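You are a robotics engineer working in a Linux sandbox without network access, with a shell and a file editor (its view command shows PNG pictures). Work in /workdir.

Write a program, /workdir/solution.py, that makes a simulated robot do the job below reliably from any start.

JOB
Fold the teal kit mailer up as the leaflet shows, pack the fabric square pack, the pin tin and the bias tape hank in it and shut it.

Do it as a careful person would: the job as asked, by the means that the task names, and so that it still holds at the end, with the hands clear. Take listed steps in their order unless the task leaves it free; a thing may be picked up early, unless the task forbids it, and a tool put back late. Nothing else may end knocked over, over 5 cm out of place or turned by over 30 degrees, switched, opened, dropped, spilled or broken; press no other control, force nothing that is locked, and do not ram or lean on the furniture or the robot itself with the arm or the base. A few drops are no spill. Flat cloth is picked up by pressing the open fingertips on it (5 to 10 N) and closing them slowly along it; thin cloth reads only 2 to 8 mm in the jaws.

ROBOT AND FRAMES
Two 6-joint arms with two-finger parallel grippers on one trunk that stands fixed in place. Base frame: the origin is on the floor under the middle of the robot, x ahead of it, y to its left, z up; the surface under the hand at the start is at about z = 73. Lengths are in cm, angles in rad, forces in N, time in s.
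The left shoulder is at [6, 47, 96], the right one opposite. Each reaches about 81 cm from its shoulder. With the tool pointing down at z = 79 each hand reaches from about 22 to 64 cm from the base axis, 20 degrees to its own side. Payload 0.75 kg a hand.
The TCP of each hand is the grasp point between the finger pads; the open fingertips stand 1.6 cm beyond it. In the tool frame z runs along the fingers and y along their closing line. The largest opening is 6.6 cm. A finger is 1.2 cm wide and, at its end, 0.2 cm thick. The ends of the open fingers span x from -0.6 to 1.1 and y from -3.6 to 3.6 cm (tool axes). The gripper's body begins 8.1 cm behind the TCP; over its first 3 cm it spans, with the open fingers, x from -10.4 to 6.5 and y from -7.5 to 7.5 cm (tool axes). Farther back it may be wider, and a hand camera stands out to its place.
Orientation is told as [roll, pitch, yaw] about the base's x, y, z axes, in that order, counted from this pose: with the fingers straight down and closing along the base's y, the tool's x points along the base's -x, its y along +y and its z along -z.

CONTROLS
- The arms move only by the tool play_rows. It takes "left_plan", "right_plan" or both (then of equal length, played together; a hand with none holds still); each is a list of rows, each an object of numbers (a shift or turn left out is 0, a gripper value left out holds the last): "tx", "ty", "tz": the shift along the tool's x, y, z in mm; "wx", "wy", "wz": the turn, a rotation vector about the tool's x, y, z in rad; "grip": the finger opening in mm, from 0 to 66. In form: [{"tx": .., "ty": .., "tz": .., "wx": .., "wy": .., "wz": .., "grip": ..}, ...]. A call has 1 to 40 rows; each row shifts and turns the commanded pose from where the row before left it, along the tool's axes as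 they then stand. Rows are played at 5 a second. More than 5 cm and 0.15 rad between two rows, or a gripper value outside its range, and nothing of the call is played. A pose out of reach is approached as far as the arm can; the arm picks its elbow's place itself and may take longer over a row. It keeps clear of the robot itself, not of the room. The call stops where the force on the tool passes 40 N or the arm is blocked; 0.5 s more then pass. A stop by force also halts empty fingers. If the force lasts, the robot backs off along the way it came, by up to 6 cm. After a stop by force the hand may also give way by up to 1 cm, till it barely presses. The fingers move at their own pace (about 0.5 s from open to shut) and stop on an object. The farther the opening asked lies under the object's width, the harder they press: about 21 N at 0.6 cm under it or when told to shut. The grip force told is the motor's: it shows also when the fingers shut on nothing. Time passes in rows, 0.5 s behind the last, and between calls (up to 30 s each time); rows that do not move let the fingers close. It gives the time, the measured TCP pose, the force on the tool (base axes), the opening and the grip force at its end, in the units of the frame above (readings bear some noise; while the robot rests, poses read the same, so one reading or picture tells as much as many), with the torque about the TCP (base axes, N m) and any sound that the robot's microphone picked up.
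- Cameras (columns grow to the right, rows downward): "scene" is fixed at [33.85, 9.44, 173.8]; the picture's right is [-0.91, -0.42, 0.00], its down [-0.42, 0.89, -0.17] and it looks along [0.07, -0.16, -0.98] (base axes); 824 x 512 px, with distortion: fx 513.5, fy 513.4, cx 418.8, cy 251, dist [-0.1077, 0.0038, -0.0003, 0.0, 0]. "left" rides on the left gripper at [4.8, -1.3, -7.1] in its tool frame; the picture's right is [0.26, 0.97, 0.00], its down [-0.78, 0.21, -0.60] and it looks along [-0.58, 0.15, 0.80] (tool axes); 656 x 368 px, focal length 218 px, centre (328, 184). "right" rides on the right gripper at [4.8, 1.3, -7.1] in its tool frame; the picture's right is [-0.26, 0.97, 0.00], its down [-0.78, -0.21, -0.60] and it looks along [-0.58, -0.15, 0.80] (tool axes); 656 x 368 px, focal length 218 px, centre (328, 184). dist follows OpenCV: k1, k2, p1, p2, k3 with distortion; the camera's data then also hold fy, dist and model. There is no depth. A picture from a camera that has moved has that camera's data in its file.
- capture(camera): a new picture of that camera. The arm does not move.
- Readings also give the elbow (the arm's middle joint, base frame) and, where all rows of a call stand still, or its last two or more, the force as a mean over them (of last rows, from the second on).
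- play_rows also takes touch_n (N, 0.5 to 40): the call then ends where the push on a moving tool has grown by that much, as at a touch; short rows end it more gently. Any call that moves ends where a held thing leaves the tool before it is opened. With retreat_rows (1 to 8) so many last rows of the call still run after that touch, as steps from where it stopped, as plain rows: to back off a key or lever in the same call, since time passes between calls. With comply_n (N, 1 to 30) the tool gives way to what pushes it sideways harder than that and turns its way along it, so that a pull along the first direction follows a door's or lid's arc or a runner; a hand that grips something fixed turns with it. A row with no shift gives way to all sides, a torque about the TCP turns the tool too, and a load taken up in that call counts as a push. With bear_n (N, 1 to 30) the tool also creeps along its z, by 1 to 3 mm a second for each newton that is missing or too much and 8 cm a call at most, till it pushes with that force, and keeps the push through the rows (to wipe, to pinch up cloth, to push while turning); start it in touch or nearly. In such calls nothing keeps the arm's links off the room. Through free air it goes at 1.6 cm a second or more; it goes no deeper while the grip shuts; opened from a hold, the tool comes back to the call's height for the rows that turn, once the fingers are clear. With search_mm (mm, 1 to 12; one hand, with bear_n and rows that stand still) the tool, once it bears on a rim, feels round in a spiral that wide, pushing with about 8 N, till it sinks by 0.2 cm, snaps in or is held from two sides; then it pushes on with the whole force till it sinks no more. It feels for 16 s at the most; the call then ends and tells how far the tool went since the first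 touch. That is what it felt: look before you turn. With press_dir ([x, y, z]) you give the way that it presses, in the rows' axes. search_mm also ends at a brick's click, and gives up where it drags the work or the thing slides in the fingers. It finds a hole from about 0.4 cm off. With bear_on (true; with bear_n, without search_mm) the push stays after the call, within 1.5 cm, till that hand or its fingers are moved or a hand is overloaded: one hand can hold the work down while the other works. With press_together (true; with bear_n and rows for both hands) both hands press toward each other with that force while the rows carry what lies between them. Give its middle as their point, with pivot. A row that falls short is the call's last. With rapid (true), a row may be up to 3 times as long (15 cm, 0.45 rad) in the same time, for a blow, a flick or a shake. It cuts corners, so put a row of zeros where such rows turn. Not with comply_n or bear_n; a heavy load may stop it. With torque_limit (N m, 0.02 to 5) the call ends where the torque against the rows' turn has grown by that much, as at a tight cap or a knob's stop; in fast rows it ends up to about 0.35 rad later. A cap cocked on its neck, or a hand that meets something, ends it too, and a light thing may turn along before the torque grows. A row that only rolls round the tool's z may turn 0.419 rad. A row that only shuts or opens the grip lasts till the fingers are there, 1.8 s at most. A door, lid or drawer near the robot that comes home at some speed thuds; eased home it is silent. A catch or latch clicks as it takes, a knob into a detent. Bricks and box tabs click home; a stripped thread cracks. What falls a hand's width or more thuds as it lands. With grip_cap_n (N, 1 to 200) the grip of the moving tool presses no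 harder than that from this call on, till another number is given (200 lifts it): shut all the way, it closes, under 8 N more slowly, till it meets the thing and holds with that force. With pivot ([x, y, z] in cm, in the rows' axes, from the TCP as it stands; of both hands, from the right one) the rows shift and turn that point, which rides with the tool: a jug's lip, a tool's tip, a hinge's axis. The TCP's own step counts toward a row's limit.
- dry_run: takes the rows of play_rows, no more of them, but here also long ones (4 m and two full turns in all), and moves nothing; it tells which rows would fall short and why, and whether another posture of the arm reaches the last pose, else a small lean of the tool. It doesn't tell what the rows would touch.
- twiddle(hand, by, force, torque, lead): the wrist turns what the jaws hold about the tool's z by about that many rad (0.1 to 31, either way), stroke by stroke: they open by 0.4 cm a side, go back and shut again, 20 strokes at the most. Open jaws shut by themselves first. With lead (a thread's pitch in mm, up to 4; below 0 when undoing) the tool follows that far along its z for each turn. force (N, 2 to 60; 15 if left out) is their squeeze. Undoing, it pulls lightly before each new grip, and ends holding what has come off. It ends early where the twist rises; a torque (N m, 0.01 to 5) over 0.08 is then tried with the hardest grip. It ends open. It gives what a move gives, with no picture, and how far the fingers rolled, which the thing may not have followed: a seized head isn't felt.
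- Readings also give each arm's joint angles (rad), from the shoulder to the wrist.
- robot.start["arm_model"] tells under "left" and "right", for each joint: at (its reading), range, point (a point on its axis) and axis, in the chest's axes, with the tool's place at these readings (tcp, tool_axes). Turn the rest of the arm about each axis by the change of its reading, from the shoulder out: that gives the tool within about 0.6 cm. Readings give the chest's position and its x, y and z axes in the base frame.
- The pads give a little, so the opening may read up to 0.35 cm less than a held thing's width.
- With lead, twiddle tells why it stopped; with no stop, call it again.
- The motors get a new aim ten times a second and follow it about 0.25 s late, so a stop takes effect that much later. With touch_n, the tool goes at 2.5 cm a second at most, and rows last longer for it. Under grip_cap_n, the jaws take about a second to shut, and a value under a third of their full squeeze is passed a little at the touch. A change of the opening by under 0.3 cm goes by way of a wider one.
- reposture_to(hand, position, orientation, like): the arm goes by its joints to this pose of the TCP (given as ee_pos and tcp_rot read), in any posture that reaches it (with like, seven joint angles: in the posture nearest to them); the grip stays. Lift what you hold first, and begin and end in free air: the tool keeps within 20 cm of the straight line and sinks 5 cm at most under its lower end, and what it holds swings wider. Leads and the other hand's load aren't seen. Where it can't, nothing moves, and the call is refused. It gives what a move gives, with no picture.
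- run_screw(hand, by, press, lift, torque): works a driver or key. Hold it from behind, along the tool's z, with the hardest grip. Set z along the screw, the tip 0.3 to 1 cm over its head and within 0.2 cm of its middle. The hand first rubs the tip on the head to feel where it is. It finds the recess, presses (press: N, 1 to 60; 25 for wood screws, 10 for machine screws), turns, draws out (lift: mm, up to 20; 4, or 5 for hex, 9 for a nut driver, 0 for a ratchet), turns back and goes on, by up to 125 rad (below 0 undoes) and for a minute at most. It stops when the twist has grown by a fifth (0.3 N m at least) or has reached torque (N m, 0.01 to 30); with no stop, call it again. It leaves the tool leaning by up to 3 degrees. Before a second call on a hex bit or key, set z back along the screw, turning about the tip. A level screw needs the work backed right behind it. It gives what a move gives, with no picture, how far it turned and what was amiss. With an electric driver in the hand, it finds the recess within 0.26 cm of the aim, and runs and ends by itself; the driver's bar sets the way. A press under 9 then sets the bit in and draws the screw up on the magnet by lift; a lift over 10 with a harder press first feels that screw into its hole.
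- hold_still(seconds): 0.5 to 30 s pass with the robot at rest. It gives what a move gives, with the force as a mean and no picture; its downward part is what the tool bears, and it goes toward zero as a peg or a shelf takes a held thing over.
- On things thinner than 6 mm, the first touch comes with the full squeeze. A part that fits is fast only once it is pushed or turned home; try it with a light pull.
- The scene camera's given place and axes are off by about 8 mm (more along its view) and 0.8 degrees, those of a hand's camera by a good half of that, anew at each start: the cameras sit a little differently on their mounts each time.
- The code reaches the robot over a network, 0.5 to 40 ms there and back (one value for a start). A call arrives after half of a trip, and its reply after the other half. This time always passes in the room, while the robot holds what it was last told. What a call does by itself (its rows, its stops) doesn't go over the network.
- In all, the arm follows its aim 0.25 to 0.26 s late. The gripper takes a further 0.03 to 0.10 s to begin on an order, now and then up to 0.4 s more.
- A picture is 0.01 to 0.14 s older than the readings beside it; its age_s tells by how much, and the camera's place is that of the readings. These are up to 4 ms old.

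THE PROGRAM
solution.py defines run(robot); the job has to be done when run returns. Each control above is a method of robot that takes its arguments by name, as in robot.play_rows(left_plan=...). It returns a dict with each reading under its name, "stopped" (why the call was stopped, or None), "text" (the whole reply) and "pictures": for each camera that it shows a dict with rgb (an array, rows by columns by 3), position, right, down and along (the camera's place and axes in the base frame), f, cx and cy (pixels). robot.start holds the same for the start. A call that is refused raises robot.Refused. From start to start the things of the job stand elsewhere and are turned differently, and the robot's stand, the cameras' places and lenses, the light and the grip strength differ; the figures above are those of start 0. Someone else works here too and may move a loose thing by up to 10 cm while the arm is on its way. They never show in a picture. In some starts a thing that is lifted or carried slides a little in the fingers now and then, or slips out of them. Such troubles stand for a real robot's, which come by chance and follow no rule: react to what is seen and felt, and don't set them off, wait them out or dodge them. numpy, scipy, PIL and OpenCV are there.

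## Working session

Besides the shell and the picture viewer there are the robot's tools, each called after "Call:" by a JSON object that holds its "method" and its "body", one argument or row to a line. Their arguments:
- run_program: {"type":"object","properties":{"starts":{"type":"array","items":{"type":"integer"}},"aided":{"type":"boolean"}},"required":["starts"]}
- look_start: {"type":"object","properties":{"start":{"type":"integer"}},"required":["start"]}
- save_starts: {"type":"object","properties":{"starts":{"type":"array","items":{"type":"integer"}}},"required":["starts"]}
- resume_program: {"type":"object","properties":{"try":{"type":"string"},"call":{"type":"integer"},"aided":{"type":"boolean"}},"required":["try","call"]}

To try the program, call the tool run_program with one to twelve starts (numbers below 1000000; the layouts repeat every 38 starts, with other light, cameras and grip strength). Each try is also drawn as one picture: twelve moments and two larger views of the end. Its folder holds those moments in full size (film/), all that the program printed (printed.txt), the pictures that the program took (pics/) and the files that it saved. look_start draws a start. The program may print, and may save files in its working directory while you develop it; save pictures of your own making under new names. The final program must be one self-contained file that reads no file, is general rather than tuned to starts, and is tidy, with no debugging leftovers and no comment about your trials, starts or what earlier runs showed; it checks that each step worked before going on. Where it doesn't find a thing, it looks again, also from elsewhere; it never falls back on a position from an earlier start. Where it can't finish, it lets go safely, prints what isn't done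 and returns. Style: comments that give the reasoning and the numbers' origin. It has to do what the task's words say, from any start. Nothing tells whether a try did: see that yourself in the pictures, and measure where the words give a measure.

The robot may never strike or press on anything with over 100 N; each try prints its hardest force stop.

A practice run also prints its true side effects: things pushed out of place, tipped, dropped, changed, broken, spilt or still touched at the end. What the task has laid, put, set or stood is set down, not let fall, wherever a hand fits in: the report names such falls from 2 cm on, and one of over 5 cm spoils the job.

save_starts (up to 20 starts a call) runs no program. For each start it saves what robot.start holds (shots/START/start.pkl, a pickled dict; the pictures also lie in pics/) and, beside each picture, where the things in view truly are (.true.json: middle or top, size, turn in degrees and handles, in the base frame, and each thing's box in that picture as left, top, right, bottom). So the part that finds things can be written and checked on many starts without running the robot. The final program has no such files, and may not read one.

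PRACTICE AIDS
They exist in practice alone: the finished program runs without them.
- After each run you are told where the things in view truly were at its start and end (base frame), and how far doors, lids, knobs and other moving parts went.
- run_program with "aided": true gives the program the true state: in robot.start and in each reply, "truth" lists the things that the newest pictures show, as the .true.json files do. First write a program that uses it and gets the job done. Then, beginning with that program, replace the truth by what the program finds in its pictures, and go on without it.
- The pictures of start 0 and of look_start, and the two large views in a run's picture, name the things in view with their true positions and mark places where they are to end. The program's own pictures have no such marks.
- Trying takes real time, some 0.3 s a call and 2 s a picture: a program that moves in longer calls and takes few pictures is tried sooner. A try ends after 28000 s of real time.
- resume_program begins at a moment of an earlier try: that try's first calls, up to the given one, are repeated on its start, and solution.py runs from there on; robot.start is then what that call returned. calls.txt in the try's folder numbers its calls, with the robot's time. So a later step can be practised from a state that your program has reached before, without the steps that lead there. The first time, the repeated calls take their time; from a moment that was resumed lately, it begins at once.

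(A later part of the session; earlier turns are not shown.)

```bash
cd /workdir; cat src/h_fold.py
```

```text
# ---------------------------------------------------------------- folding the flat panels

def rest_after(peak):
    """Where a crease comes to rest after being bent to this angle, as measured on ears and walls."""
    return max(0., .6 * (peak - 16.5))


def foresee(rig, *outcomes):
    """Tell the next look what a move may lead to. It may also have changed nothing."""
    rig.outcomes = [*outcomes, {name: rig.tracker.angle(name) for name in outcomes[0]}]


def graze(rig, way, name, flat, gap=0.):
    """The waypoint whose working finger, with its tip over this point of a panel, lies against its outer face."""
    point, axes = spot(rig, name, (*flat, 0), way.folds)
    depth = np.arange(0, 6.6, .1)[:, None]
    edges = np.vstack([np.hstack([k * (.55 + .34 * depth), sign * (.2 + .4 * depth), -depth])
                       for k in (1, -1) for sign in ((np.sign(way.at[1]), 0) if way.at[1] else (1, -1))])
    edges = edges @ way.axes.T @ axes
    over = ((edges + (*flat, 0)) @ RIM_NORMALS[INDEX[name]].T - RIM_OFFSETS[INDEX[name]]).max(1) < 0
    aside = unit(axes[:, 2] - (axes[:, 2] @ way.axes[:, 2]) * way.axes[:, 2])
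    point = point - edges[over | (np.tile(depth[:, 0], 4) == 0), 2].max() * axes[:, 2] - gap * aside
    # A finger that leans over a low panel meets its edge far up. It need not reach down to the table for that.
    return way.but(point=point - max(1.2 - point[2], 0) * way.axes[:, 2])


def bend(rig, side, make_ways, seconds, outcome):
    """Take a panel out to its peak and back. Card creeps: a crease that is held there a while springs back less."""
    rig.reach(side, make_ways()[0][0])
    rig.look(side)
    out, back = make_ways()
    foresee(rig, outcome)
    rig.move(side, *out, step=1.2)
    rig.wait(seconds)
    rig.move(side, *back, step=1.2, free=True)
    rig.look('scene', side)


# For each panel that is lifted off the table: where along its crease, how wide it is there, the hand's tilt, and
# the hands that may do it with their attitudes (yaw, du). Beyond that tilt the finger's back would meet the table.
LIFTS = {'left inner': (0, 5.97, 52, {'right': (0, -8), 'left': (0, 0)}), 'right inner': (0, 5.97, 52, {'right': (0, 0)}),
         'right wing': (18.3, 5.37, 45, {'right': (0, -5)}), 'front': (-4, 6.2, 52, {'right': (90, 0)})}


def lift(rig, name):
    """Raise a panel that lies flat or nearly so. One fingertip presses just behind the crease, the other finger
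    closes on the panel's cut edge, and the hand tilts about the crease. Friction takes the edge along."""
    (along, full, tilt, hands), panel, start = LIFTS[name], PANELS[INDEX[name]], rig.tracker.angle(name)
    ajar, width, peak = start > 10, full * cosd(start), start + tilt
    span = min(OPEN, width + .6 - .1 * ajar)
    # On a flat panel the outer tip must reach down to the table; an edge that is ajar stands higher on its pad.
    level = 0. if ajar else -np.degrees(CARD / span)

    def tilted(side, angle, height=0., out=0.):
        upright = attitude(*hands[side])
        point = panel.hinge + along * np.abs(panel.axis) + (out - .7) * panel.outward + (CARD / 2 + height) * Z
        return Way(point + tip_drop(upright) * Z, turn(panel.axis, angle) @ upright, span,
                   finger(-np.sign(upright[:, 1] @ panel.outward), span), -14 * Z)

    # The jaws are hardly wider than the panel. So the outer tip lands 0.6 cm beyond the edge while the inner
    # one hovers, and sweeps inward lightly till it meets the edge.
    landing = (2 * level, .35 + .2 * ajar, 1.3 + .3 * ajar + width - span)
    side = list(hands)[arrange(rig, *([(side, tilted(side, *row)) for row in (landing, *zip(between(level, tilt, 9)))]
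                                      for side in hands))]
    land = tilted(side, *landing).but(push=-3 * (not ajar) * Z)
    sweep = tilted(side, *landing[:2]).but(push=-3 * (not ajar) * (Z + panel.outward))
    release(rig)
    rig.reach(side, drawn_back(land, 1.5 + width * sind(start)))
    rig.look(side)
    rig.move(side, drawn_back(land, .6), free=True)
    rig.move(side, land, sweep, sweep, step=.3)
    # If the tip has stuck on the table, it is pressed down where it is: dragging it would only wedge it.
    down = tilted(side, level, out=np.clip((rig.where(side, land.at, meant=False)[0] - sweep.point) @ panel.outward, 0, .6))
    rig.move(side, drawn_back(down, 0), down, step=.3)
    for squeeze in (12,) if ajar else (9, 12, 15):  # the least that draws the tip to the edge; more would pop it over
        rig.move(side, *[down.but(grip=SHUT)] * 5, grip_cap_n=squeeze)
        if rig.width(side) < span - .3:
            break
    inner = np.sign(down.at[1])
    at = finger(inner, rig.width(side))
    pivot, back = rig.where(side, at)[0], rest_after(peak) - start + 5
    if rig.width(side) > (2.5 if ajar else width - .8):  # narrower, the finger has missed the edge
        # An edge that is ajar may have ridden up the pad, which leaves less to tilt.
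        tilt = np.clip(peak - np.degrees(np.arccos(min((rig.width(side) + .5) / full, 1))), back, tilt)
        foresee(rig, {name: start + 16})
        rig.move(side, *[tilted(side, angle).but(point=pivot, grip=SHUT, at=at)
                         for angle in (*between(level, tilt, 5), *between(tilt, back, 10))], grip_cap_n=squeeze)
    end = Way(pivot, rig.where(side)[1], OPEN, finger(inner, OPEN))
    rig.move(side, drawn_back(end, .3), drawn_back(end, .3), drawn_back(end, 5), grip_cap_n=200, free=True)
    rig.look('scene', side)


def swing_lid(rig, peak, seconds):
    """The back wall has no free edge, so the right hand pinches the raised wing and takes wall and lid up as one."""
    side, angle = 'right', rig.tracker.angle
    flat = angle('back') < 15
    way = partial(on_wing, rig, side, slant=10 if flat else 30)

    # Level with the table the hand must lean down to the wing. Past upright it bends the wing back, which
    # leaves that straight enough for the side flap to pass it.
    def raised(back):
        return np.interp(back, (0, 70, 135), (42, 15, -13))

    def carried(back):
        return way(back, raised(back))

    # From the table, the lower fingertip slides in under the wing, which ends at v = -13.
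    scoop = [way(0, 44, grip=OPEN).but(point=(18.5, v, z)) for v, z in ((-15.5, 4), (-13.8, .35), (-11.8, .35))]
    wing = 44 if flat else max(angle('right wing'), raised(angle('back')))
    approach = scoop if flat else [way(angle('back'), wing, grip=4, out=8, below=2)]
    ways = approach + [carried(back) for back in between(angle('back') + 5, peak, 30)]
    arrange(rig, [('left', hold_way(rig, 'left', 'flap')), *((side, need) for need in ways)])
    hold(rig, {'left': 'flap'})
    rig.reach(side, approach[0])
    rig.look(side)
    start, rest = angle('back'), rest_after(peak) + 5
    if flat:
        rig.move(side, *scoop, *(way(1, wing, grip=grip, below=grip / 4) for grip in (5, 3.5, 2, 1)), step=1)
    else:
        rig.move(side, *(way(start, wing, grip=grip, out=out, below=grip / 2)
                         for grip, out in ((4, 7), (4, 3.3), (2, 3.3))), step=1.2)
    rig.move(side, *[way(start + 1, wing)] * 3)
    check_pinch(rig, side, 'wing')
    rig.tracker.expect({'right wing': 22 if flat else 6}, 7)
    rig.tracker.expect({'lid': angle('lid')}, 2)
    foresee(rig, {'back': rest})
    rig.move(side, *map(carried, between(start + 5, peak, 7)), step=1.5)
    rig.wait(seconds)
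    rig.move(side, *map(carried, between(peak, rest, 10)), step=2)
    let_go(rig, side, 5)
    rig.look('scene', side)


def push_ways(rig, side, name, table, grip, sign, planned=True):
    """A fingertip goes behind a panel, takes it round to a peak angle and lets it come back: two lists of waypoints.
    Each row of the table gives an angle, the point of the panel, and the hand's attitude."""
    start, peak = rig.tracker.angle(name), table[-1, 0]
    rest = max(start, rest_after(peak))
    out = [(start, 1.), *((angle, 0.) for angle in between(start, peak, 12))]
    steps = [*out, *((angle, 0.) for angle in between(peak, rest, 20)[1:]), (rest, 1.)]
    rows = [[np.interp(angle, table[:, 0], column) for column in table.T[1:]] for angle, _ in steps]

    def grazing(ways):
        return [graze(rig, way, name, row[:2], gap) for way, row, (_, gap) in zip(ways, rows, steps)]

    ways = grazing([Way((0, 0, 0), attitude(*row[2:]), grip, finger(sign, grip), folds={name: angle}, touching=(name,))
                    for (angle, _), row in zip(steps, rows)])
    ways = grazing(rig.plan(side, ways)) if planned else ways
    return [drawn_back(ways[0], 4), *ways[:len(out)]], [*ways[len(out):], drawn_back(ways[-1], 5)]


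def push_round(rig, side, name, kind, table, seconds, grip=SHUT, sign=0):
    """Overbend a panel with a fingertip while the other hand has this kind of hold."""
    ways, other = partial(push_ways, rig, side, name, np.array(table, float), grip, sign), OTHER[side]
    out = ways(planned=False)[0]
    arrange(rig, [(other, hold_way(rig, other, kind)), *((side, out[k]) for k in (0, 1, len(out) // 2, -1))])
    hold(rig, {other: kind})
    bend(rig, side, ways, seconds, {name: rest_after(table[-1][0]) + 5})


def stand_front_wall(rig):
    """Only 20 s at 154 degrees, nearly flat on the base, leave the wall upright enough for its ears to be trapped."""
    push_round(rig, 'right', 'front', 'flap', [(35, -10.9, -2.5, 90, 0, -10), (90, -10.3, -2.5, 90, -5, -10),
                                               (154, -10.3, -2.5, 90, -18, -10)], 20, grip=3.6, sign=1)
    rig.tracker.expect({'left front ear': -10, 'right front ear': -10}, 3)  # the side flaps have bent them back


def fold_ear(rig, side, wall):
    """The hand leans outward and turns with the ear, which keeps its rail clear of the lid."""
    s = SIDES[side]
    table = {'front': [(0, -9, 13, -90, -8, 35), (70, -9, 13, -70, -5, 35), (150, -9, 13, -35, 8, 35)],
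             'back': [(0, 6.7, 13.1, -90, 27, 35), (50, 6.7, 13.1, -70, 18, 35), (80, 7.5, 13.1, -55, 0, 38),
                      (135, 7.7, 13.1, -55, -22, 35)]}[wall]
    push_round(rig, side, f'{side} {wall} ear', 'wall', np.multiply(table, (1, 1, s, s, 1, s)), 8)


# ---------------------------------------------------------------- the rolled side walls

class Roll:
    """A side flap is a chain of three panels: outer wall, top strip and inner wall. It is rolled over the ears
    till the inner wall's tabs click into the base. Angles come in that order."""
    RAISED, CREASED, CURLED, LATCHED = (47, 0, 15), (52, 57, 17), (55, 58, 55), (90, 80, 100)

    def __init__(self, rig, side):
        self.rig, self.side, self.other, self.s = rig, side, OTHER[side], SIDES[side]
        self.names = tuple(f'{side} {part}' for part in ('outer', 'top', 'inner'))

    def angles(self):
        return [self.rig.tracker.angle(name) for name in self.names]

    def folds(self, angles):
        return dict(zip(self.names, angles))

    def axes(self, lean, slant=-7):
        """Leaning outward. Near upright the hand slants forward, to keep its camera mount in front of the lid."""
        return turn(X, -self.s * lean) @ turn(Y, np.interp(lean, (-3, 16, 30, 50), (-21, -7, -7, slant))) @ attitude()

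    def way(self, angles, distance, lean, grip, sign=0, height=0., slant=-7):
        """A fingertip at this distance down the inner wall and this height off its middle plane."""
        point = spot(self.rig, self.names[2], (-.4, self.s * (16.4 + distance), CARD / 2 + height), self.folds(angles))[0]
        return Way(point, self.axes(lean, slant), grip, finger(sign, grip))

    def pressing(self, angles, distance, lean, press=0., gap=0.):
        """The back of the shut fingers on the inner wall's back."""
        way = self.way(angles, distance, lean, SHUT).but(folds=self.folds(angles), push=press * vec(0, -.5 * self.s, -1))
        return graze(self.rig, way, self.names[2], (-.4, self.s * (16.4 + distance)), gap)

    def fork(self, angles, distance, lean, along, room):
        """One fingertip on the inner wall's back, the other finger this far behind the outer wall."""
        way = self.way(angles, distance, lean, WIDE, -self.s).but(folds=self.folds(angles))
        way = graze(self.rig, way, self.names[2], (along, self.s * (16.4 + distance)))
        corners = [spot(self.rig, name, (0, self.s * v, CARD / 2), way.folds)[0]
                   for name, v in zip(self.names, (9.3, 15.65, 16.4))]
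        profile = (np.vstack([np.linspace(*corners[:2], 60), corners[2]]) - way.point) * [0, 1, 1]
        widths = self.s * profile[profile @ way.axes[:, 2] < 0] @ way.axes[:, 1]
        grip = min(widths.max(initial=0) + CARD / 2 + room, OPEN)
        return way.but(grip=grip, at=finger(-self.s, grip))

    def squeezed(self, lean):
        """Both walls between the fingers, the inner fingertip low."""
        return Way((-.9, self.s * (8.35 + (1.05 - 5.1 * sind(lean)) / 2), 1.4), self.axes(lean), SHUT)

    def raise_ways(self):
        outer, top, inner = self.angles()
        start, rest = max(38, outer + top + inner), rest_after(88) + 5

        def pinched(angle, grip=SHUT, distance=3.6):
            total = max(start, np.interp(angle, (0, 50, 88), (38, 68, 78)))
            return self.way((angle, 0, total - angle), distance, 90 - total, grip, slant=4)

        fork = self.way((outer, top, inner), 4, 90 - start, 3.4, self.s, -1.2, slant=4)
        return ([drawn_back(fork, 4), fork, *(pinched(outer + 3, grip) for grip in (2, 1, SHUT, SHUT)),
                 *map(pinched, between(outer + 8, 88, 10))],
                [*map(pinched, between(88, rest, 15)), *[pinched(rest, 3.)] * 2, pinched(rest, 3., 8.5)])

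    def crease_ways(self):
        now = self.angles()
        return [self.pressing(*row) for row in (
            (now, 1.7, 52, 0, 2), (now, 1.7, 52, 0, .3), ((68, 0, 27), 1.6, 56), ((87, 3, 40), 1.5, 60, 1),
            ((90, 15, 60), 1.5, 62, 2), ((90, 25, 72), 1.5, 62, 5), ((90, 55, 45), 1.5, 62, 10), ((90, 88, 12), 1.5, 62, 14))]

    def close_ways(self):
        outer = min(self.angles()[0] + 6, 70)
        return [self.fork(*row) for row in (
            ((outer, 60, 100 - outer), 4, 50, -2.6, .7), ((72, 60, 42), 3.7, 40, -2.6, 0), ((90, 60, 42), 3.2, 27, -2.6, .1),
            ((90, 72, 55), 3, 16, -2.6, .1), ((90, 80, 72), 3.3, 6, -2.4, .1), ((90, 84, 76), 4.4, -2, -1.6, .1),
            ((90, 85, 80), 5.2, -5, -.9, .1))]

    def raise_flap(self):
        """Pinch the inner wall and carry the outer wall up by it."""
        rig, out = self.rig, self.raise_ways()[0]
        arrange(rig, [(self.other, hold_way(rig, self.other, 'wall')), *((self.side, way) for way in out[:2] + out[6:])])
        hold(rig, {self.other: 'wall'})
        bend(rig, self.side, self.raise_ways, 8, self.folds(self.RAISED))

    def hold_lid(self):
        """With the back wall held upright, its ear stays low enough for the flap to roll over it."""
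        ways = (self.pressing((90, 88, 12), 1.5, 62), self.fork((90, 60, 42), 3.2, 27, -2.6, .1), self.squeezed(-8))
        arrange(self.rig, [(self.other, on_lid(self.rig, self.other, 93, -14)), *((self.side, way) for way in ways)])
        hold(self.rig, {self.other: 'lid'})

    def crease(self):
        """The strip's crease is still stiff. The fingers' backs lay the inner wall level and drag the strip over."""
        rig, side = self.rig, self.side
        self.hold_lid()
        rig.move(self.other, on_lid(rig, self.other, 90, -8, 10), step=1)  # the flap has to pass the lid's wing
        rig.tracker.expect({'back': 86, 'lid': -2}, 3)
        rig.reach(side, self.crease_ways()[0])
        rig.look(side)
        ways = self.crease_ways()
        foresee(rig, self.folds((55, 3, 10)))
        rig.creep(side, ways[:-3])
        if abs(rig.where(side, meant=False)[0] - ways[-4].point)[1] > 1.1:  # the flap alone holds it back by half that
            raise Setback(f'the {side} flap has snagged')
        foresee(rig, self.folds(self.CREASED))
        rig.move(self.other, on_lid(rig, self.other, 92, 0, 10))
        rig.creep(side, ways[-3:])
        rig.wait(8)
        rig.move(side, *(self.pressing(*row) for row in (
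            ((88, 55, 40), 1.5, 62), ((70, 52, 35), 1.5, 56), ((50, 50, 30), 1.5, 52, 0, 2))), step=1.2, free=True)
        rig.look(side)

    def close(self):
        """Fork the flap, stand the outer wall up and draw the inner wall down inside; then squeeze and press
        till the tabs click. The other hand bends the lid back, out of the way of this hand's camera mount."""
        rig, side = self.rig, self.side
        if rig.arms[self.other].hold != 'lid':
            self.hold_lid()
        rig.move(self.other, on_lid(rig, self.other, 93, -14, 14), step=1)
        rig.tracker.expect({'back': 90, 'lid': -11}, 4)
        rig.reach(side, drawn_back(self.close_ways()[0], 4.5))
        rig.look(side)
        ways, clicks = self.close_ways(), rig.clicks
        foresee(rig, self.folds(self.CURLED), self.folds(self.LATCHED))
        rig.creep(side, ways[:5])
        rig.move(self.other, on_lid(rig, self.other, 100, -17, 10), step=.3)
        rig.creep(side, ways[5:])
        rig.move(side, *[self.squeezed(-5)] * 4)
        miss = (rig.where(side, meant=False)[0] - self.squeezed(-5).point) * Y
        for lean in (-5, -8, -11, -14):  # leaning inward draws the inner wall's foot out toward its slots
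            way = shifted(self.squeezed(lean), *miss)
            rig.move(side, way.but(push=-14 * Z))
            if rig.clicks > clicks:
                rig.outcomes = rig.outcomes[1::-1]
                break
        rig.move(side, shifted(way, 0, 0, .4), *[shifted(way.but(grip=4, axes=self.axes(-4)), 0, 0, .6)] * 3,
                 Way(way.point + vec(-1, .5 * self.s, 7)), step=1, free=True)
        release(rig)
        rig.look('scene', side)
        if self.angles()[2] > 90 and self.angles()[0] > 84:
            rig.tracker.lock({**self.folds(self.LATCHED), f'{side} front ear': 90, f'{side} back ear': 90})
            if rig.tracker.angle(f'{self.other} inner') > 95:  # all four ears are trapped, which keeps their walls upright
                rig.tracker.lock({'back': 90, 'front': 89})
```

```bash
cd /workdir; cat src/f_rig.py src/g_hands.py
```

```text
# ---------------------------------------------------------------- the robot as a whole

BASE = (np.zeros(3), np.eye(3))


class Rig:
    """Both arms, the cameras, and what is known of the room. Waypoints are in the mailer's frame as last seen."""

    def __init__(self, robot):
        self.robot, self.reply, self.tracker = robot, robot.start, Tracker()
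        self.arms = {side: Arm(side, robot.start, self.tracker) for side in SIDES}
        self.whites = {name: table_colour(picture['rgb']) for name, picture in robot.start['pictures'].items()}
        self.things = {'plate': PLATE}  # blocks to keep clear of, by name
        self.nearest = None             # how near to the robot the mailer may come without leaving the table
        self.outcomes = []              # the crease angles that the last move may have left, likeliest first
        self.calibrated, self.wary, self.clicks = False, True, 0

    def blocks(self):
        return list(self.things.values())

    def take(self, reply):
        self.reply = reply
        self.clicks += sum(line.count('click') for line in reply['text'].splitlines() if 'heard' in line)
        for side, arm in self.arms.items():
            arm.read = read_joints(side, reply)
        return reply

    def wait(self, seconds):
        self.take(self.robot.hold_still(seconds=seconds))

    def send(self, steps, options):
        """Play one call. Returns how many rows were done, and whether it was stopped in a harmless way."""
        plans, aims = {}, {}
        for side, todo in steps.items():
            arm = self.arms[side]
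            plans[side + '_plan'], aims[side] = [], [arm.aim]
            for step in todo:
                plans[side + '_plan'].append(arm.row(*step))
                aims[side].append(arm.aim)
        reply = self.take(self.robot.play_rows(**plans, **options))
        short = re.search(r'out of reach.*?row (\d+).*?short by ([\d.]+) cm and ([\d.]+) rad', reply['text'])
        if reply['stopped']:
            for arm in self.arms.values():
                arm.aim = arm.read - arm.sag(arm.read)  # the controller now holds the arms just where they are
            # A panel that slides between the fingers is reported as having left the tool.
            if 'left the tool' in reply['stopped'] and not any(arm.load for arm in self.arms.values()):
                return max(1, int(re.search(r'stopped in row (\d+)', reply['text'] + 'stopped in row 1')[1]) - 1), True
        elif short:  # that row was the call's last, and was played in part
            row = int(short[1])
            for side in steps:
                self.arms[side].aim = np.mean(aims[side][row - (f'{side} hand out of reach' in reply['text']):row + 1], 0)
            if float(short[2]) < 1.5 and float(short[3]) < .13:
                return row, False
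        else:
            return 40, False
        for arm in self.arms.values():
            arm.relax()
        raise Setback(reply['stopped'] or 'a pose is out of reach')

    def play(self, paths, step=3., free=False, frame=None, **options):
        """Move the hands along their waypoints together, in rows of about step cm.
        free says that they end in free air, where any miss is an error of the believed aim."""
        frame = frame or self.tracker.frame()
        steps = {side: self.arms[side].expand(ways, frame, step) for side, ways in paths.items()}
        done, count = 0, max(map(len, steps.values()))
        while done < count:
            played, stopped = self.send({side: [todo[min(k, len(todo) - 1)] for k in range(done, min(count, done + 40))]
                                         for side, todo in steps.items()}, options)
            done += played
            if stopped:  # go on, and let a holding hand press again
                count = max(count, done + 1)
                steps = {**{side: [(*arm.pose(), arm.grip, arm.push)] for side, arm in self.arms.items()}, **steps}
        if free:
            for arm in (self.arms[side] for side in paths):
                arm.aim = arm.aim + (1 if np.linalg.norm(arm.error()) > .6 else .6) * (arm.read - arm.goal)

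    def move(self, side, *ways, **options):
        self.play({side: ways}, **options)

    def creep(self, side, ways):
        """Let the arm settle at each waypoint, so that it cuts no corner."""
        for way in ways:
            self.move(side, way, step=1.2)

    def local(self, way):
        """A waypoint of the base frame in the mailer's frame."""
        origin, basis = self.tracker.frame()
        return way.but(point=basis.T @ (way.point - origin), axes=basis.T @ way.axes)

    def where(self, side, at=TIP, meant=True):
        """A tool point and the tool's axes in the mailer's frame, as they are meant to be or as they are."""
        arm, (origin, basis) = self.arms[side], self.tracker.frame()
        tcp, axes = arm.pose(arm.goal if meant else arm.read)
        return basis.T @ (tcp + axes @ at - origin), basis.T @ axes

    def width(self, side):
        return self.reply[side + '_grip_width']

    def wrist_turn(self, side, way):
        """The tool's axes at each share of the way to a waypoint, and the largest turn of a wrist joint.
        Turning these joints evenly keeps them clear of their limits and of a flip."""
        origin, basis = self.tracker.frame()
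        first, last = inverse(side, *self.arms[side].pose()), inverse(side, origin + basis @ way.tcp(), basis @ way.axes)
        return lambda share: basis.T @ forward(side, first + share * (last - first))[1], np.abs(last - first)[3:].max()

    def travel(self, side, way, *after):
        """Go straight to a waypoint through free air."""
        start, (axes, largest) = self.where(side, way.at)[0], self.wrist_turn(side, way)
        self.move(side, *[Way(start + share * (way.point - start), axes(share), way.grip, way.at)
                          for share in np.linspace(0, 1, 2 + int(largest / .45))[1:]], *after, free=True)

    def plan(self, side, ways):
        """These waypoints, made clear of the room, the mailer and the other arm."""
        other = self.arms[OTHER[side]]
        return Planner(self.arms[side], self.blocks(), arm_spheres(other.side, *other.pose(), other.grip)).refine(ways)

    def reach(self, side, way, *after, via=(), make_room=True):
        """Go to a waypoint through free air: up and back, over the walls, and down along the fingers."""
        if make_room and not self.arms[OTHER[side]].hold:
            self.park(OTHER[side])
        (start, start_axes), (axes, largest) = self.where(side, way.at), self.wrist_turn(side, way)
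        legs = np.r_[0, np.linalg.norm(np.diff([start, *via, way.point], axis=0), axis=1).cumsum() + .01]
        length = legs[-1] + 6 * largest
        rise = min(length / 4, 2 if self.arms[side].load else 6)  # what may slip out is kept low
        corners = [start, start + rise * unit(Z - start_axes[:, 2]), *via, way.point + rise * unit(Z - way.axes[:, 2]), way.point]
        marks = np.r_[0, .2 + .6 * legs / legs[-1], 1]
        ways = [Way([np.interp(share, marks, k) for k in zip(*corners)], axes(np.clip((share - .12) / .76, 0, 1)),
                    self.arms[side].grip if share < .3 else way.grip, way.at, loose=True)
                for share in np.linspace(0, 1, 4 + int(length / 3))[1:-1]]
        first = ways[0].but(point=start, axes=start_axes, loose=False, slack=.1)
        self.move(side, *self.plan(side, [first, *ways, way.but(slack=.1)])[1:], *after, free=True)

    def park(self, side):
        """Out of the other arm's way and of the scene camera's view of the table."""
        arm, place = self.arms[side], vec(28, 43 * SIDES[side], 96)
        if arm.read[4] < 0:  # the wrist has flipped, and only a move by the joints turns it back
            self.move(side, Way(self.where(side)[0] + 10 * Z), free=True)
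            self.take(self.robot.reposture_to(hand=side, position=place.tolist(), orientation=[0, 0, 0],
                                              like=self.robot.start[side + '_joint angles']))
            arm.relax()
            arm.aim = inverse(side, place, attitude())
        elif np.linalg.norm(arm.pose()[0] - place) > 4:
            self.reach(side, self.local(Way(place, attitude(), OPEN)), make_room=False)

    def view(self, camera):
        loaded = camera in SIDES and self.arms[camera].push.any()
        return View(camera, {**self.reply, **self.robot.capture(camera=camera)}, self.whites[camera], loaded)

    def fit(self, views, slip):
        """Fit the tracker to the pictures, starting from each outcome in turn, and keep the fit that explains most.
        Returns whether the mailer is where that fit has it."""
        fits = []
        for rank, outcome in enumerate(self.outcomes or [{}]):
            tracker, score = copy.deepcopy(self.tracker), 0 if rank else 25
            tracker.expect(outcome, 5)
            for number, view in enumerate(views):
                tracker.loosen(.08 if number else slip)
                score += tracker.update(view)
            card, table = np.transpose([tracker.agreement(view) for view in views])
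            score += 300 * (card - table).sum() + 4 * sum(map(tracker.cut_lines, views))
            fits.append((score, tracker, card, table))
        _, tracker, card, table = max(fits, key=lambda fit: fit[0])
        trusted = [view.name == 'scene' or self.wary and not self.arms[view.name].load for view in views]
        if np.any((table > .2 * card + .02) & trusted):
            return False
        self.tracker.state, self.tracker.cov, self.outcomes = tracker.state, tracker.cov, []
        return True

    def look(self, *cameras, slip=.3):
        if not self.fit([self.view(camera) for camera in cameras], slip):
            raise Setback('the mailer has moved')

    def lookouts(self):
        """Pictures of the table: the scene camera's, and then, as long as more are asked for, the hands'."""
        for side in SIDES:
            self.park(side)
        yield self.view('scene')
        for side, (x, y) in product(SIDES, ((32, 20), (38, 3))):
            self.reach(side, self.local(Way((x, y * SIDES[side], 100), attitude(), OPEN)))
            yield self.view(side)


# ---------------------------------------------------------------- holding and sliding the mailer

WIDE = 6.2  # an opening that leaves the fingers room to give either way


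def finger(sign, grip):
    """The end of one finger's pad; with sign 0, the middle between both."""
    return TIP + Y * sign * grip / 2


def tip_drop(axes):
    """How far the lowest corner of a fingertip, 1.2 by 0.2 cm, lies under its middle."""
    return .55 * abs(axes[2, 0]) + .2 * abs(axes[2, 1])


def between(first, last, step):
    return np.linspace(first, last, 2 + int(abs(last - first) / step))


def spot(rig, name, flat, folds):
    """A point of a panel and the panel's axes in the mailer's frame, with some creases changed."""
    rotations, shifts = place_panels(np.zeros(3), np.eye(3), with_folds(rig.tracker.angles(), folds))
    return rotations[INDEX[name]] @ vec(*flat) + shifts[INDEX[name]], rotations[INDEX[name]]


def drawn_back(way, distance):
    return way.but(point=way.point - distance * way.axes[:, 2], push=(0, 0, 0))


def shifted(way, u, v, z):
    return way.but(point=way.point + vec(u, v, z))


def check_pinch(rig, side, name):
    """Card between the pads reads 0.18 cm or more, empty jaws 0.01."""
    if not .08 < rig.width(side) < 1.2:
        raise Setback(f'the {side} hand has no hold of the {name}')


def on_wing(rig, side, back, wing, slant, grip=SHUT, out=3.3, below=0., lid=0.):
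    """The hand along a wing, with the end of its rear finger so far out from the crease and below the card's middle."""
    s = SIDES[side]
    point, axes = spot(rig, f'{side} wing', (16.8 + out / 2, s * (8.2 + out), CARD / 2 - below),
                       {'back': back, 'lid': lid, f'{side} wing': wing})
    return Way(point, axes @ turn(Z, -s * slant) @ attitude(180, 0, 90 * s), grip, finger(-s, grip))


def on_lid(rig, side, back=88, lid=0, press=8):
    """Wing and lid pinched together from the side. This steers the back wall and presses the mailer down."""
    return on_wing(rig, side, back, 0, 22, out=-1, lid=lid).but(push=-press * Z)


def at_helm(rig):
    """The left hand's hold for turning the flat blank: on its flap, in reach and clear of the plate till it lies square."""
    poses = np.linspace(rig.tracker.pose(), (*rig.tracker.pose()[:2], SQUARE), 5)
    attitudes = [turn(Z, yaw) @ attitude(0, lean) for lean in (30, 38) for yaw in (90, 75, 105, 60, 45, 30, 15, 0)]
    ways = [Way((2, v, CARD + tip_drop(axes)), axes, 5, push=-10 * Z) for axes in attitudes for v in (13, 18.5)]
    return min(ways, key=lambda way: awkwardness(poses, [('left', way)], rig.blocks()).max())


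def hold_way(rig, side, kind):
    """The blank weighs less than its creases resist, so one hand holds it down while the other folds.
    Fingertips press on the base, the flat lid, a side flap or a finished side wall's rim, or the jaws pinch
    the front wall or the lid. The hand leans away from the middle, which leaves that free for the other.
    The rim is 0.75 cm wide and the lid's wing passes just inside it, so only the shut fingers' thin edge fits there."""
    if rig.arms[side].hold == kind:
        return rig.arms[side].grasp
    if kind in ('lid', 'helm'):
        return on_lid(rig, side) if kind == 'lid' else at_helm(rig)
    s = SIDES[side]
    (u, v, z), (yaw, lean), grip, press = {'base': ((0, 3, CARD), (0, 0), WIDE, 10),
                                           'flat lid': ((17.5, 4, CARD), (90, 15), WIDE, 10),
                                           'flap': ((0, 15.3, CARD), (90, 31), WIDE, 18),
                                           'rim': ((-2, 8.75, 6.7), (0, 55), SHUT, 16),
                                           'wall': ((-5.65, 3, 3.3), (-90, 30), SHUT, 8),
                                           'handle': ((-5.65, 3, 3.5), (-90, 8), SHUT, 4)}[kind]
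    axes = attitude(s * yaw, 0, s * lean)
    return Way((u, s * v, z + tip_drop(axes)), axes, grip, push=-press * Z)


def press_on(rig, side, way):
    """Look from 3 cm over a waypoint, correct the aim just short of it, and bear on it."""
    rig.reach(side, drawn_back(way, 5), drawn_back(way, 3))
    rig.look(side)
    rig.move(side, shifted(drawn_back(way, 0), 0, 0, .9), free=True)
    rig.move(side, drawn_back(way, 0), way, step=.5)


def pinch_wall(rig, side, way):
    fork = way.but(grip=4., push=(0, 0, 0))
    rig.reach(side, drawn_back(fork, 5.5))
    rig.look(side)
    fork = shifted(fork, -2.5 * cosd(rig.tracker.angle('front')), 0, 0)
    rig.move(side, drawn_back(fork, 4), fork, *[way.but(grip=grip, push=(0, 0, 0)) for grip in (2.5, 1.2, SHUT, SHUT)],
             way, step=1.2)
    check_pinch(rig, side, 'front wall')
    rig.tracker.expect({'front': 89}, 2)


def pinch_lid(rig, side):
    way, angle = partial(on_wing, rig, side, wing=0, slant=22), rig.tracker.angle
    below = 2.5 - 2.5 * sind(angle(f'{side} wing'))
    rig.reach(side, way(angle('back'), grip=5, out=8, below=below))
    rig.look(side)
    start = angle('back')
    rig.move(side, *(way(start, grip=grip, out=out, below=below * grip / 5) for grip, out in ((5, 7), (5, -1), (2.5, -1))),
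             *(way(back, out=-1) for back in (start, start, *between(start, 88, 6))), on_lid(rig, side), step=1.2)
    check_pinch(rig, side, 'lid')
    rig.tracker.expect({'back': 87, 'lid': 0, f'{side} wing': 0}, 3)


def hold(rig, kinds):
    """Make these, by hand, the only holds on the mailer."""
    for side, arm in rig.arms.items():
        if arm.hold not in (None, kinds.get(side)):
            let_go(rig, side)
    for side, kind in kinds.items():
        if rig.arms[side].hold:
            continue
        way = hold_way(rig, side, kind)
        if kind == 'lid':
            pinch_lid(rig, side)
        else:
            (pinch_wall if kind in ('wall', 'handle') else press_on)(rig, side, way)
        rig.arms[side].hold, rig.arms[side].grasp = kind, way


def release(rig):
    hold(rig, {})


def let_go(rig, side, distance=6.):
    """Stop pressing, open, and draw back along the fingers."""
    arm, (point, axes) = rig.arms[side], rig.where(side)
    rig.tracker.expect({'wall': {'front': 85}, 'handle': {'front': 85}, 'lid': {'back': 88, 'lid': -1}}.get(arm.hold, {}), 3)
    opening, arm.hold = [Way(point, grip=4.)] * 3 if arm.grip < 4 and rig.width(side) > .08 else [], None
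    rig.move(side, Way(point), *opening, Way(point - distance * axes[:, 2]), step=1.2, free=True)


def carry(rig, pose, press):
    """Slide the mailer toward a pose by the hands that hold it. It may slip, so look afterwards."""
    start, paths = rig.tracker.pose(), {}
    for side in (side for side, arm in rig.arms.items() if arm.hold):
        point, axes = rig.where(side)
        ways = [Way(vec(x, y, TABLE_Z) + turn(Z, yaw) @ point, turn(Z, yaw) @ axes, push=-press * Z)
                for x, y, yaw in np.linspace(start, pose, 7)]
        # The table drags with 0.6 of the press, which would hold the soft arm back and wedge it down.
        paths[side] = [ways[0], *(way.but(push=way.push + .6 * press * unit(way.point - last.point))
                                  for last, way in zip(ways, ways[1:])), ways[-1]]
    rig.play(paths, step=1, frame=BASE)
    rig.tracker.state[Tracker.PLACE] = start + .9 * (pose - start)
    rig.tracker.loosen(np.abs(pose - start) @ (.1, .1, .04))
    rig.look('scene', *paths)


def arrange(rig, *choices, blocks=()):
    """Slide the mailer, if need be, to where the hands can do one of these choices of waypoints, and return its
    number. No one pose suits all steps: the left arm reaches only the near left of the table, and the robot's
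    plate overhangs the near edge.
    The pads grip card better than the table does, so till the walls stand, pressing fingertips take it along.
    Those of one hand stand too close together to turn it."""
    angle = rig.tracker.angle
    standing = angle('front') > 70
    if standing:
        options = [{'right': 'wall' if angle('left inner') < 90 else 'handle'}]
    elif max(angle('left inner'), angle('back')) < 10:
        options = [{'right': 'base'}, {'left': 'helm', 'right': 'flat lid'}]
    else:
        options = [{'right': 'base'} if angle('back') < 60 else {'left': 'flap'}, {'left': 'flap', 'right': 'flap'}]
    lost, blocks = 0., rig.blocks() + list(blocks)
    for _ in range(6):
        carriers = [([(side, hold_way(rig, side, kind)) for side, kind in kinds.items()], standing or len(kinds) > 1)
                    for kinds in options]
        bother = [.15 + .45 * sum(rig.arms[side].hold != kind for side, kind in kinds.items()) for kinds in options]
        pose, number = choose_pose(rig.tracker, choices, carriers, bother, blocks, rig.nearest)
        shift = pose - rig.tracker.pose()
        if not shift.any():
            break
        hold(rig, options[number])
        pose[2] = pose[2] if shift[2] else rig.tracker.pose()[2]
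        # The arm's play and the pads' slip swallow up to 1.5 cm of a stroke. The next one makes up for that.
        heading = shift * (1, 1, 0) / (np.linalg.norm(shift[:2]) + 1e-9)
        pose += lost * heading
        carry(rig, pose, 4 if standing else 8)
        lost = np.clip((pose - rig.tracker.pose()) @ heading, 0, 1.5)
        for side in options[number]:
            point, grasp = rig.where(side, meant=False)[0], rig.arms[side].grasp
            if np.linalg.norm((point - grasp.point)[:2]) > 2.8:  # any farther and it could slide off its panel
                let_go(rig, side)
            else:
                rig.move(side, Way(rig.where(side)[0], push=grasp.push))
    return suitability(rig.tracker.pose()[None], choices, blocks).argmin()
```

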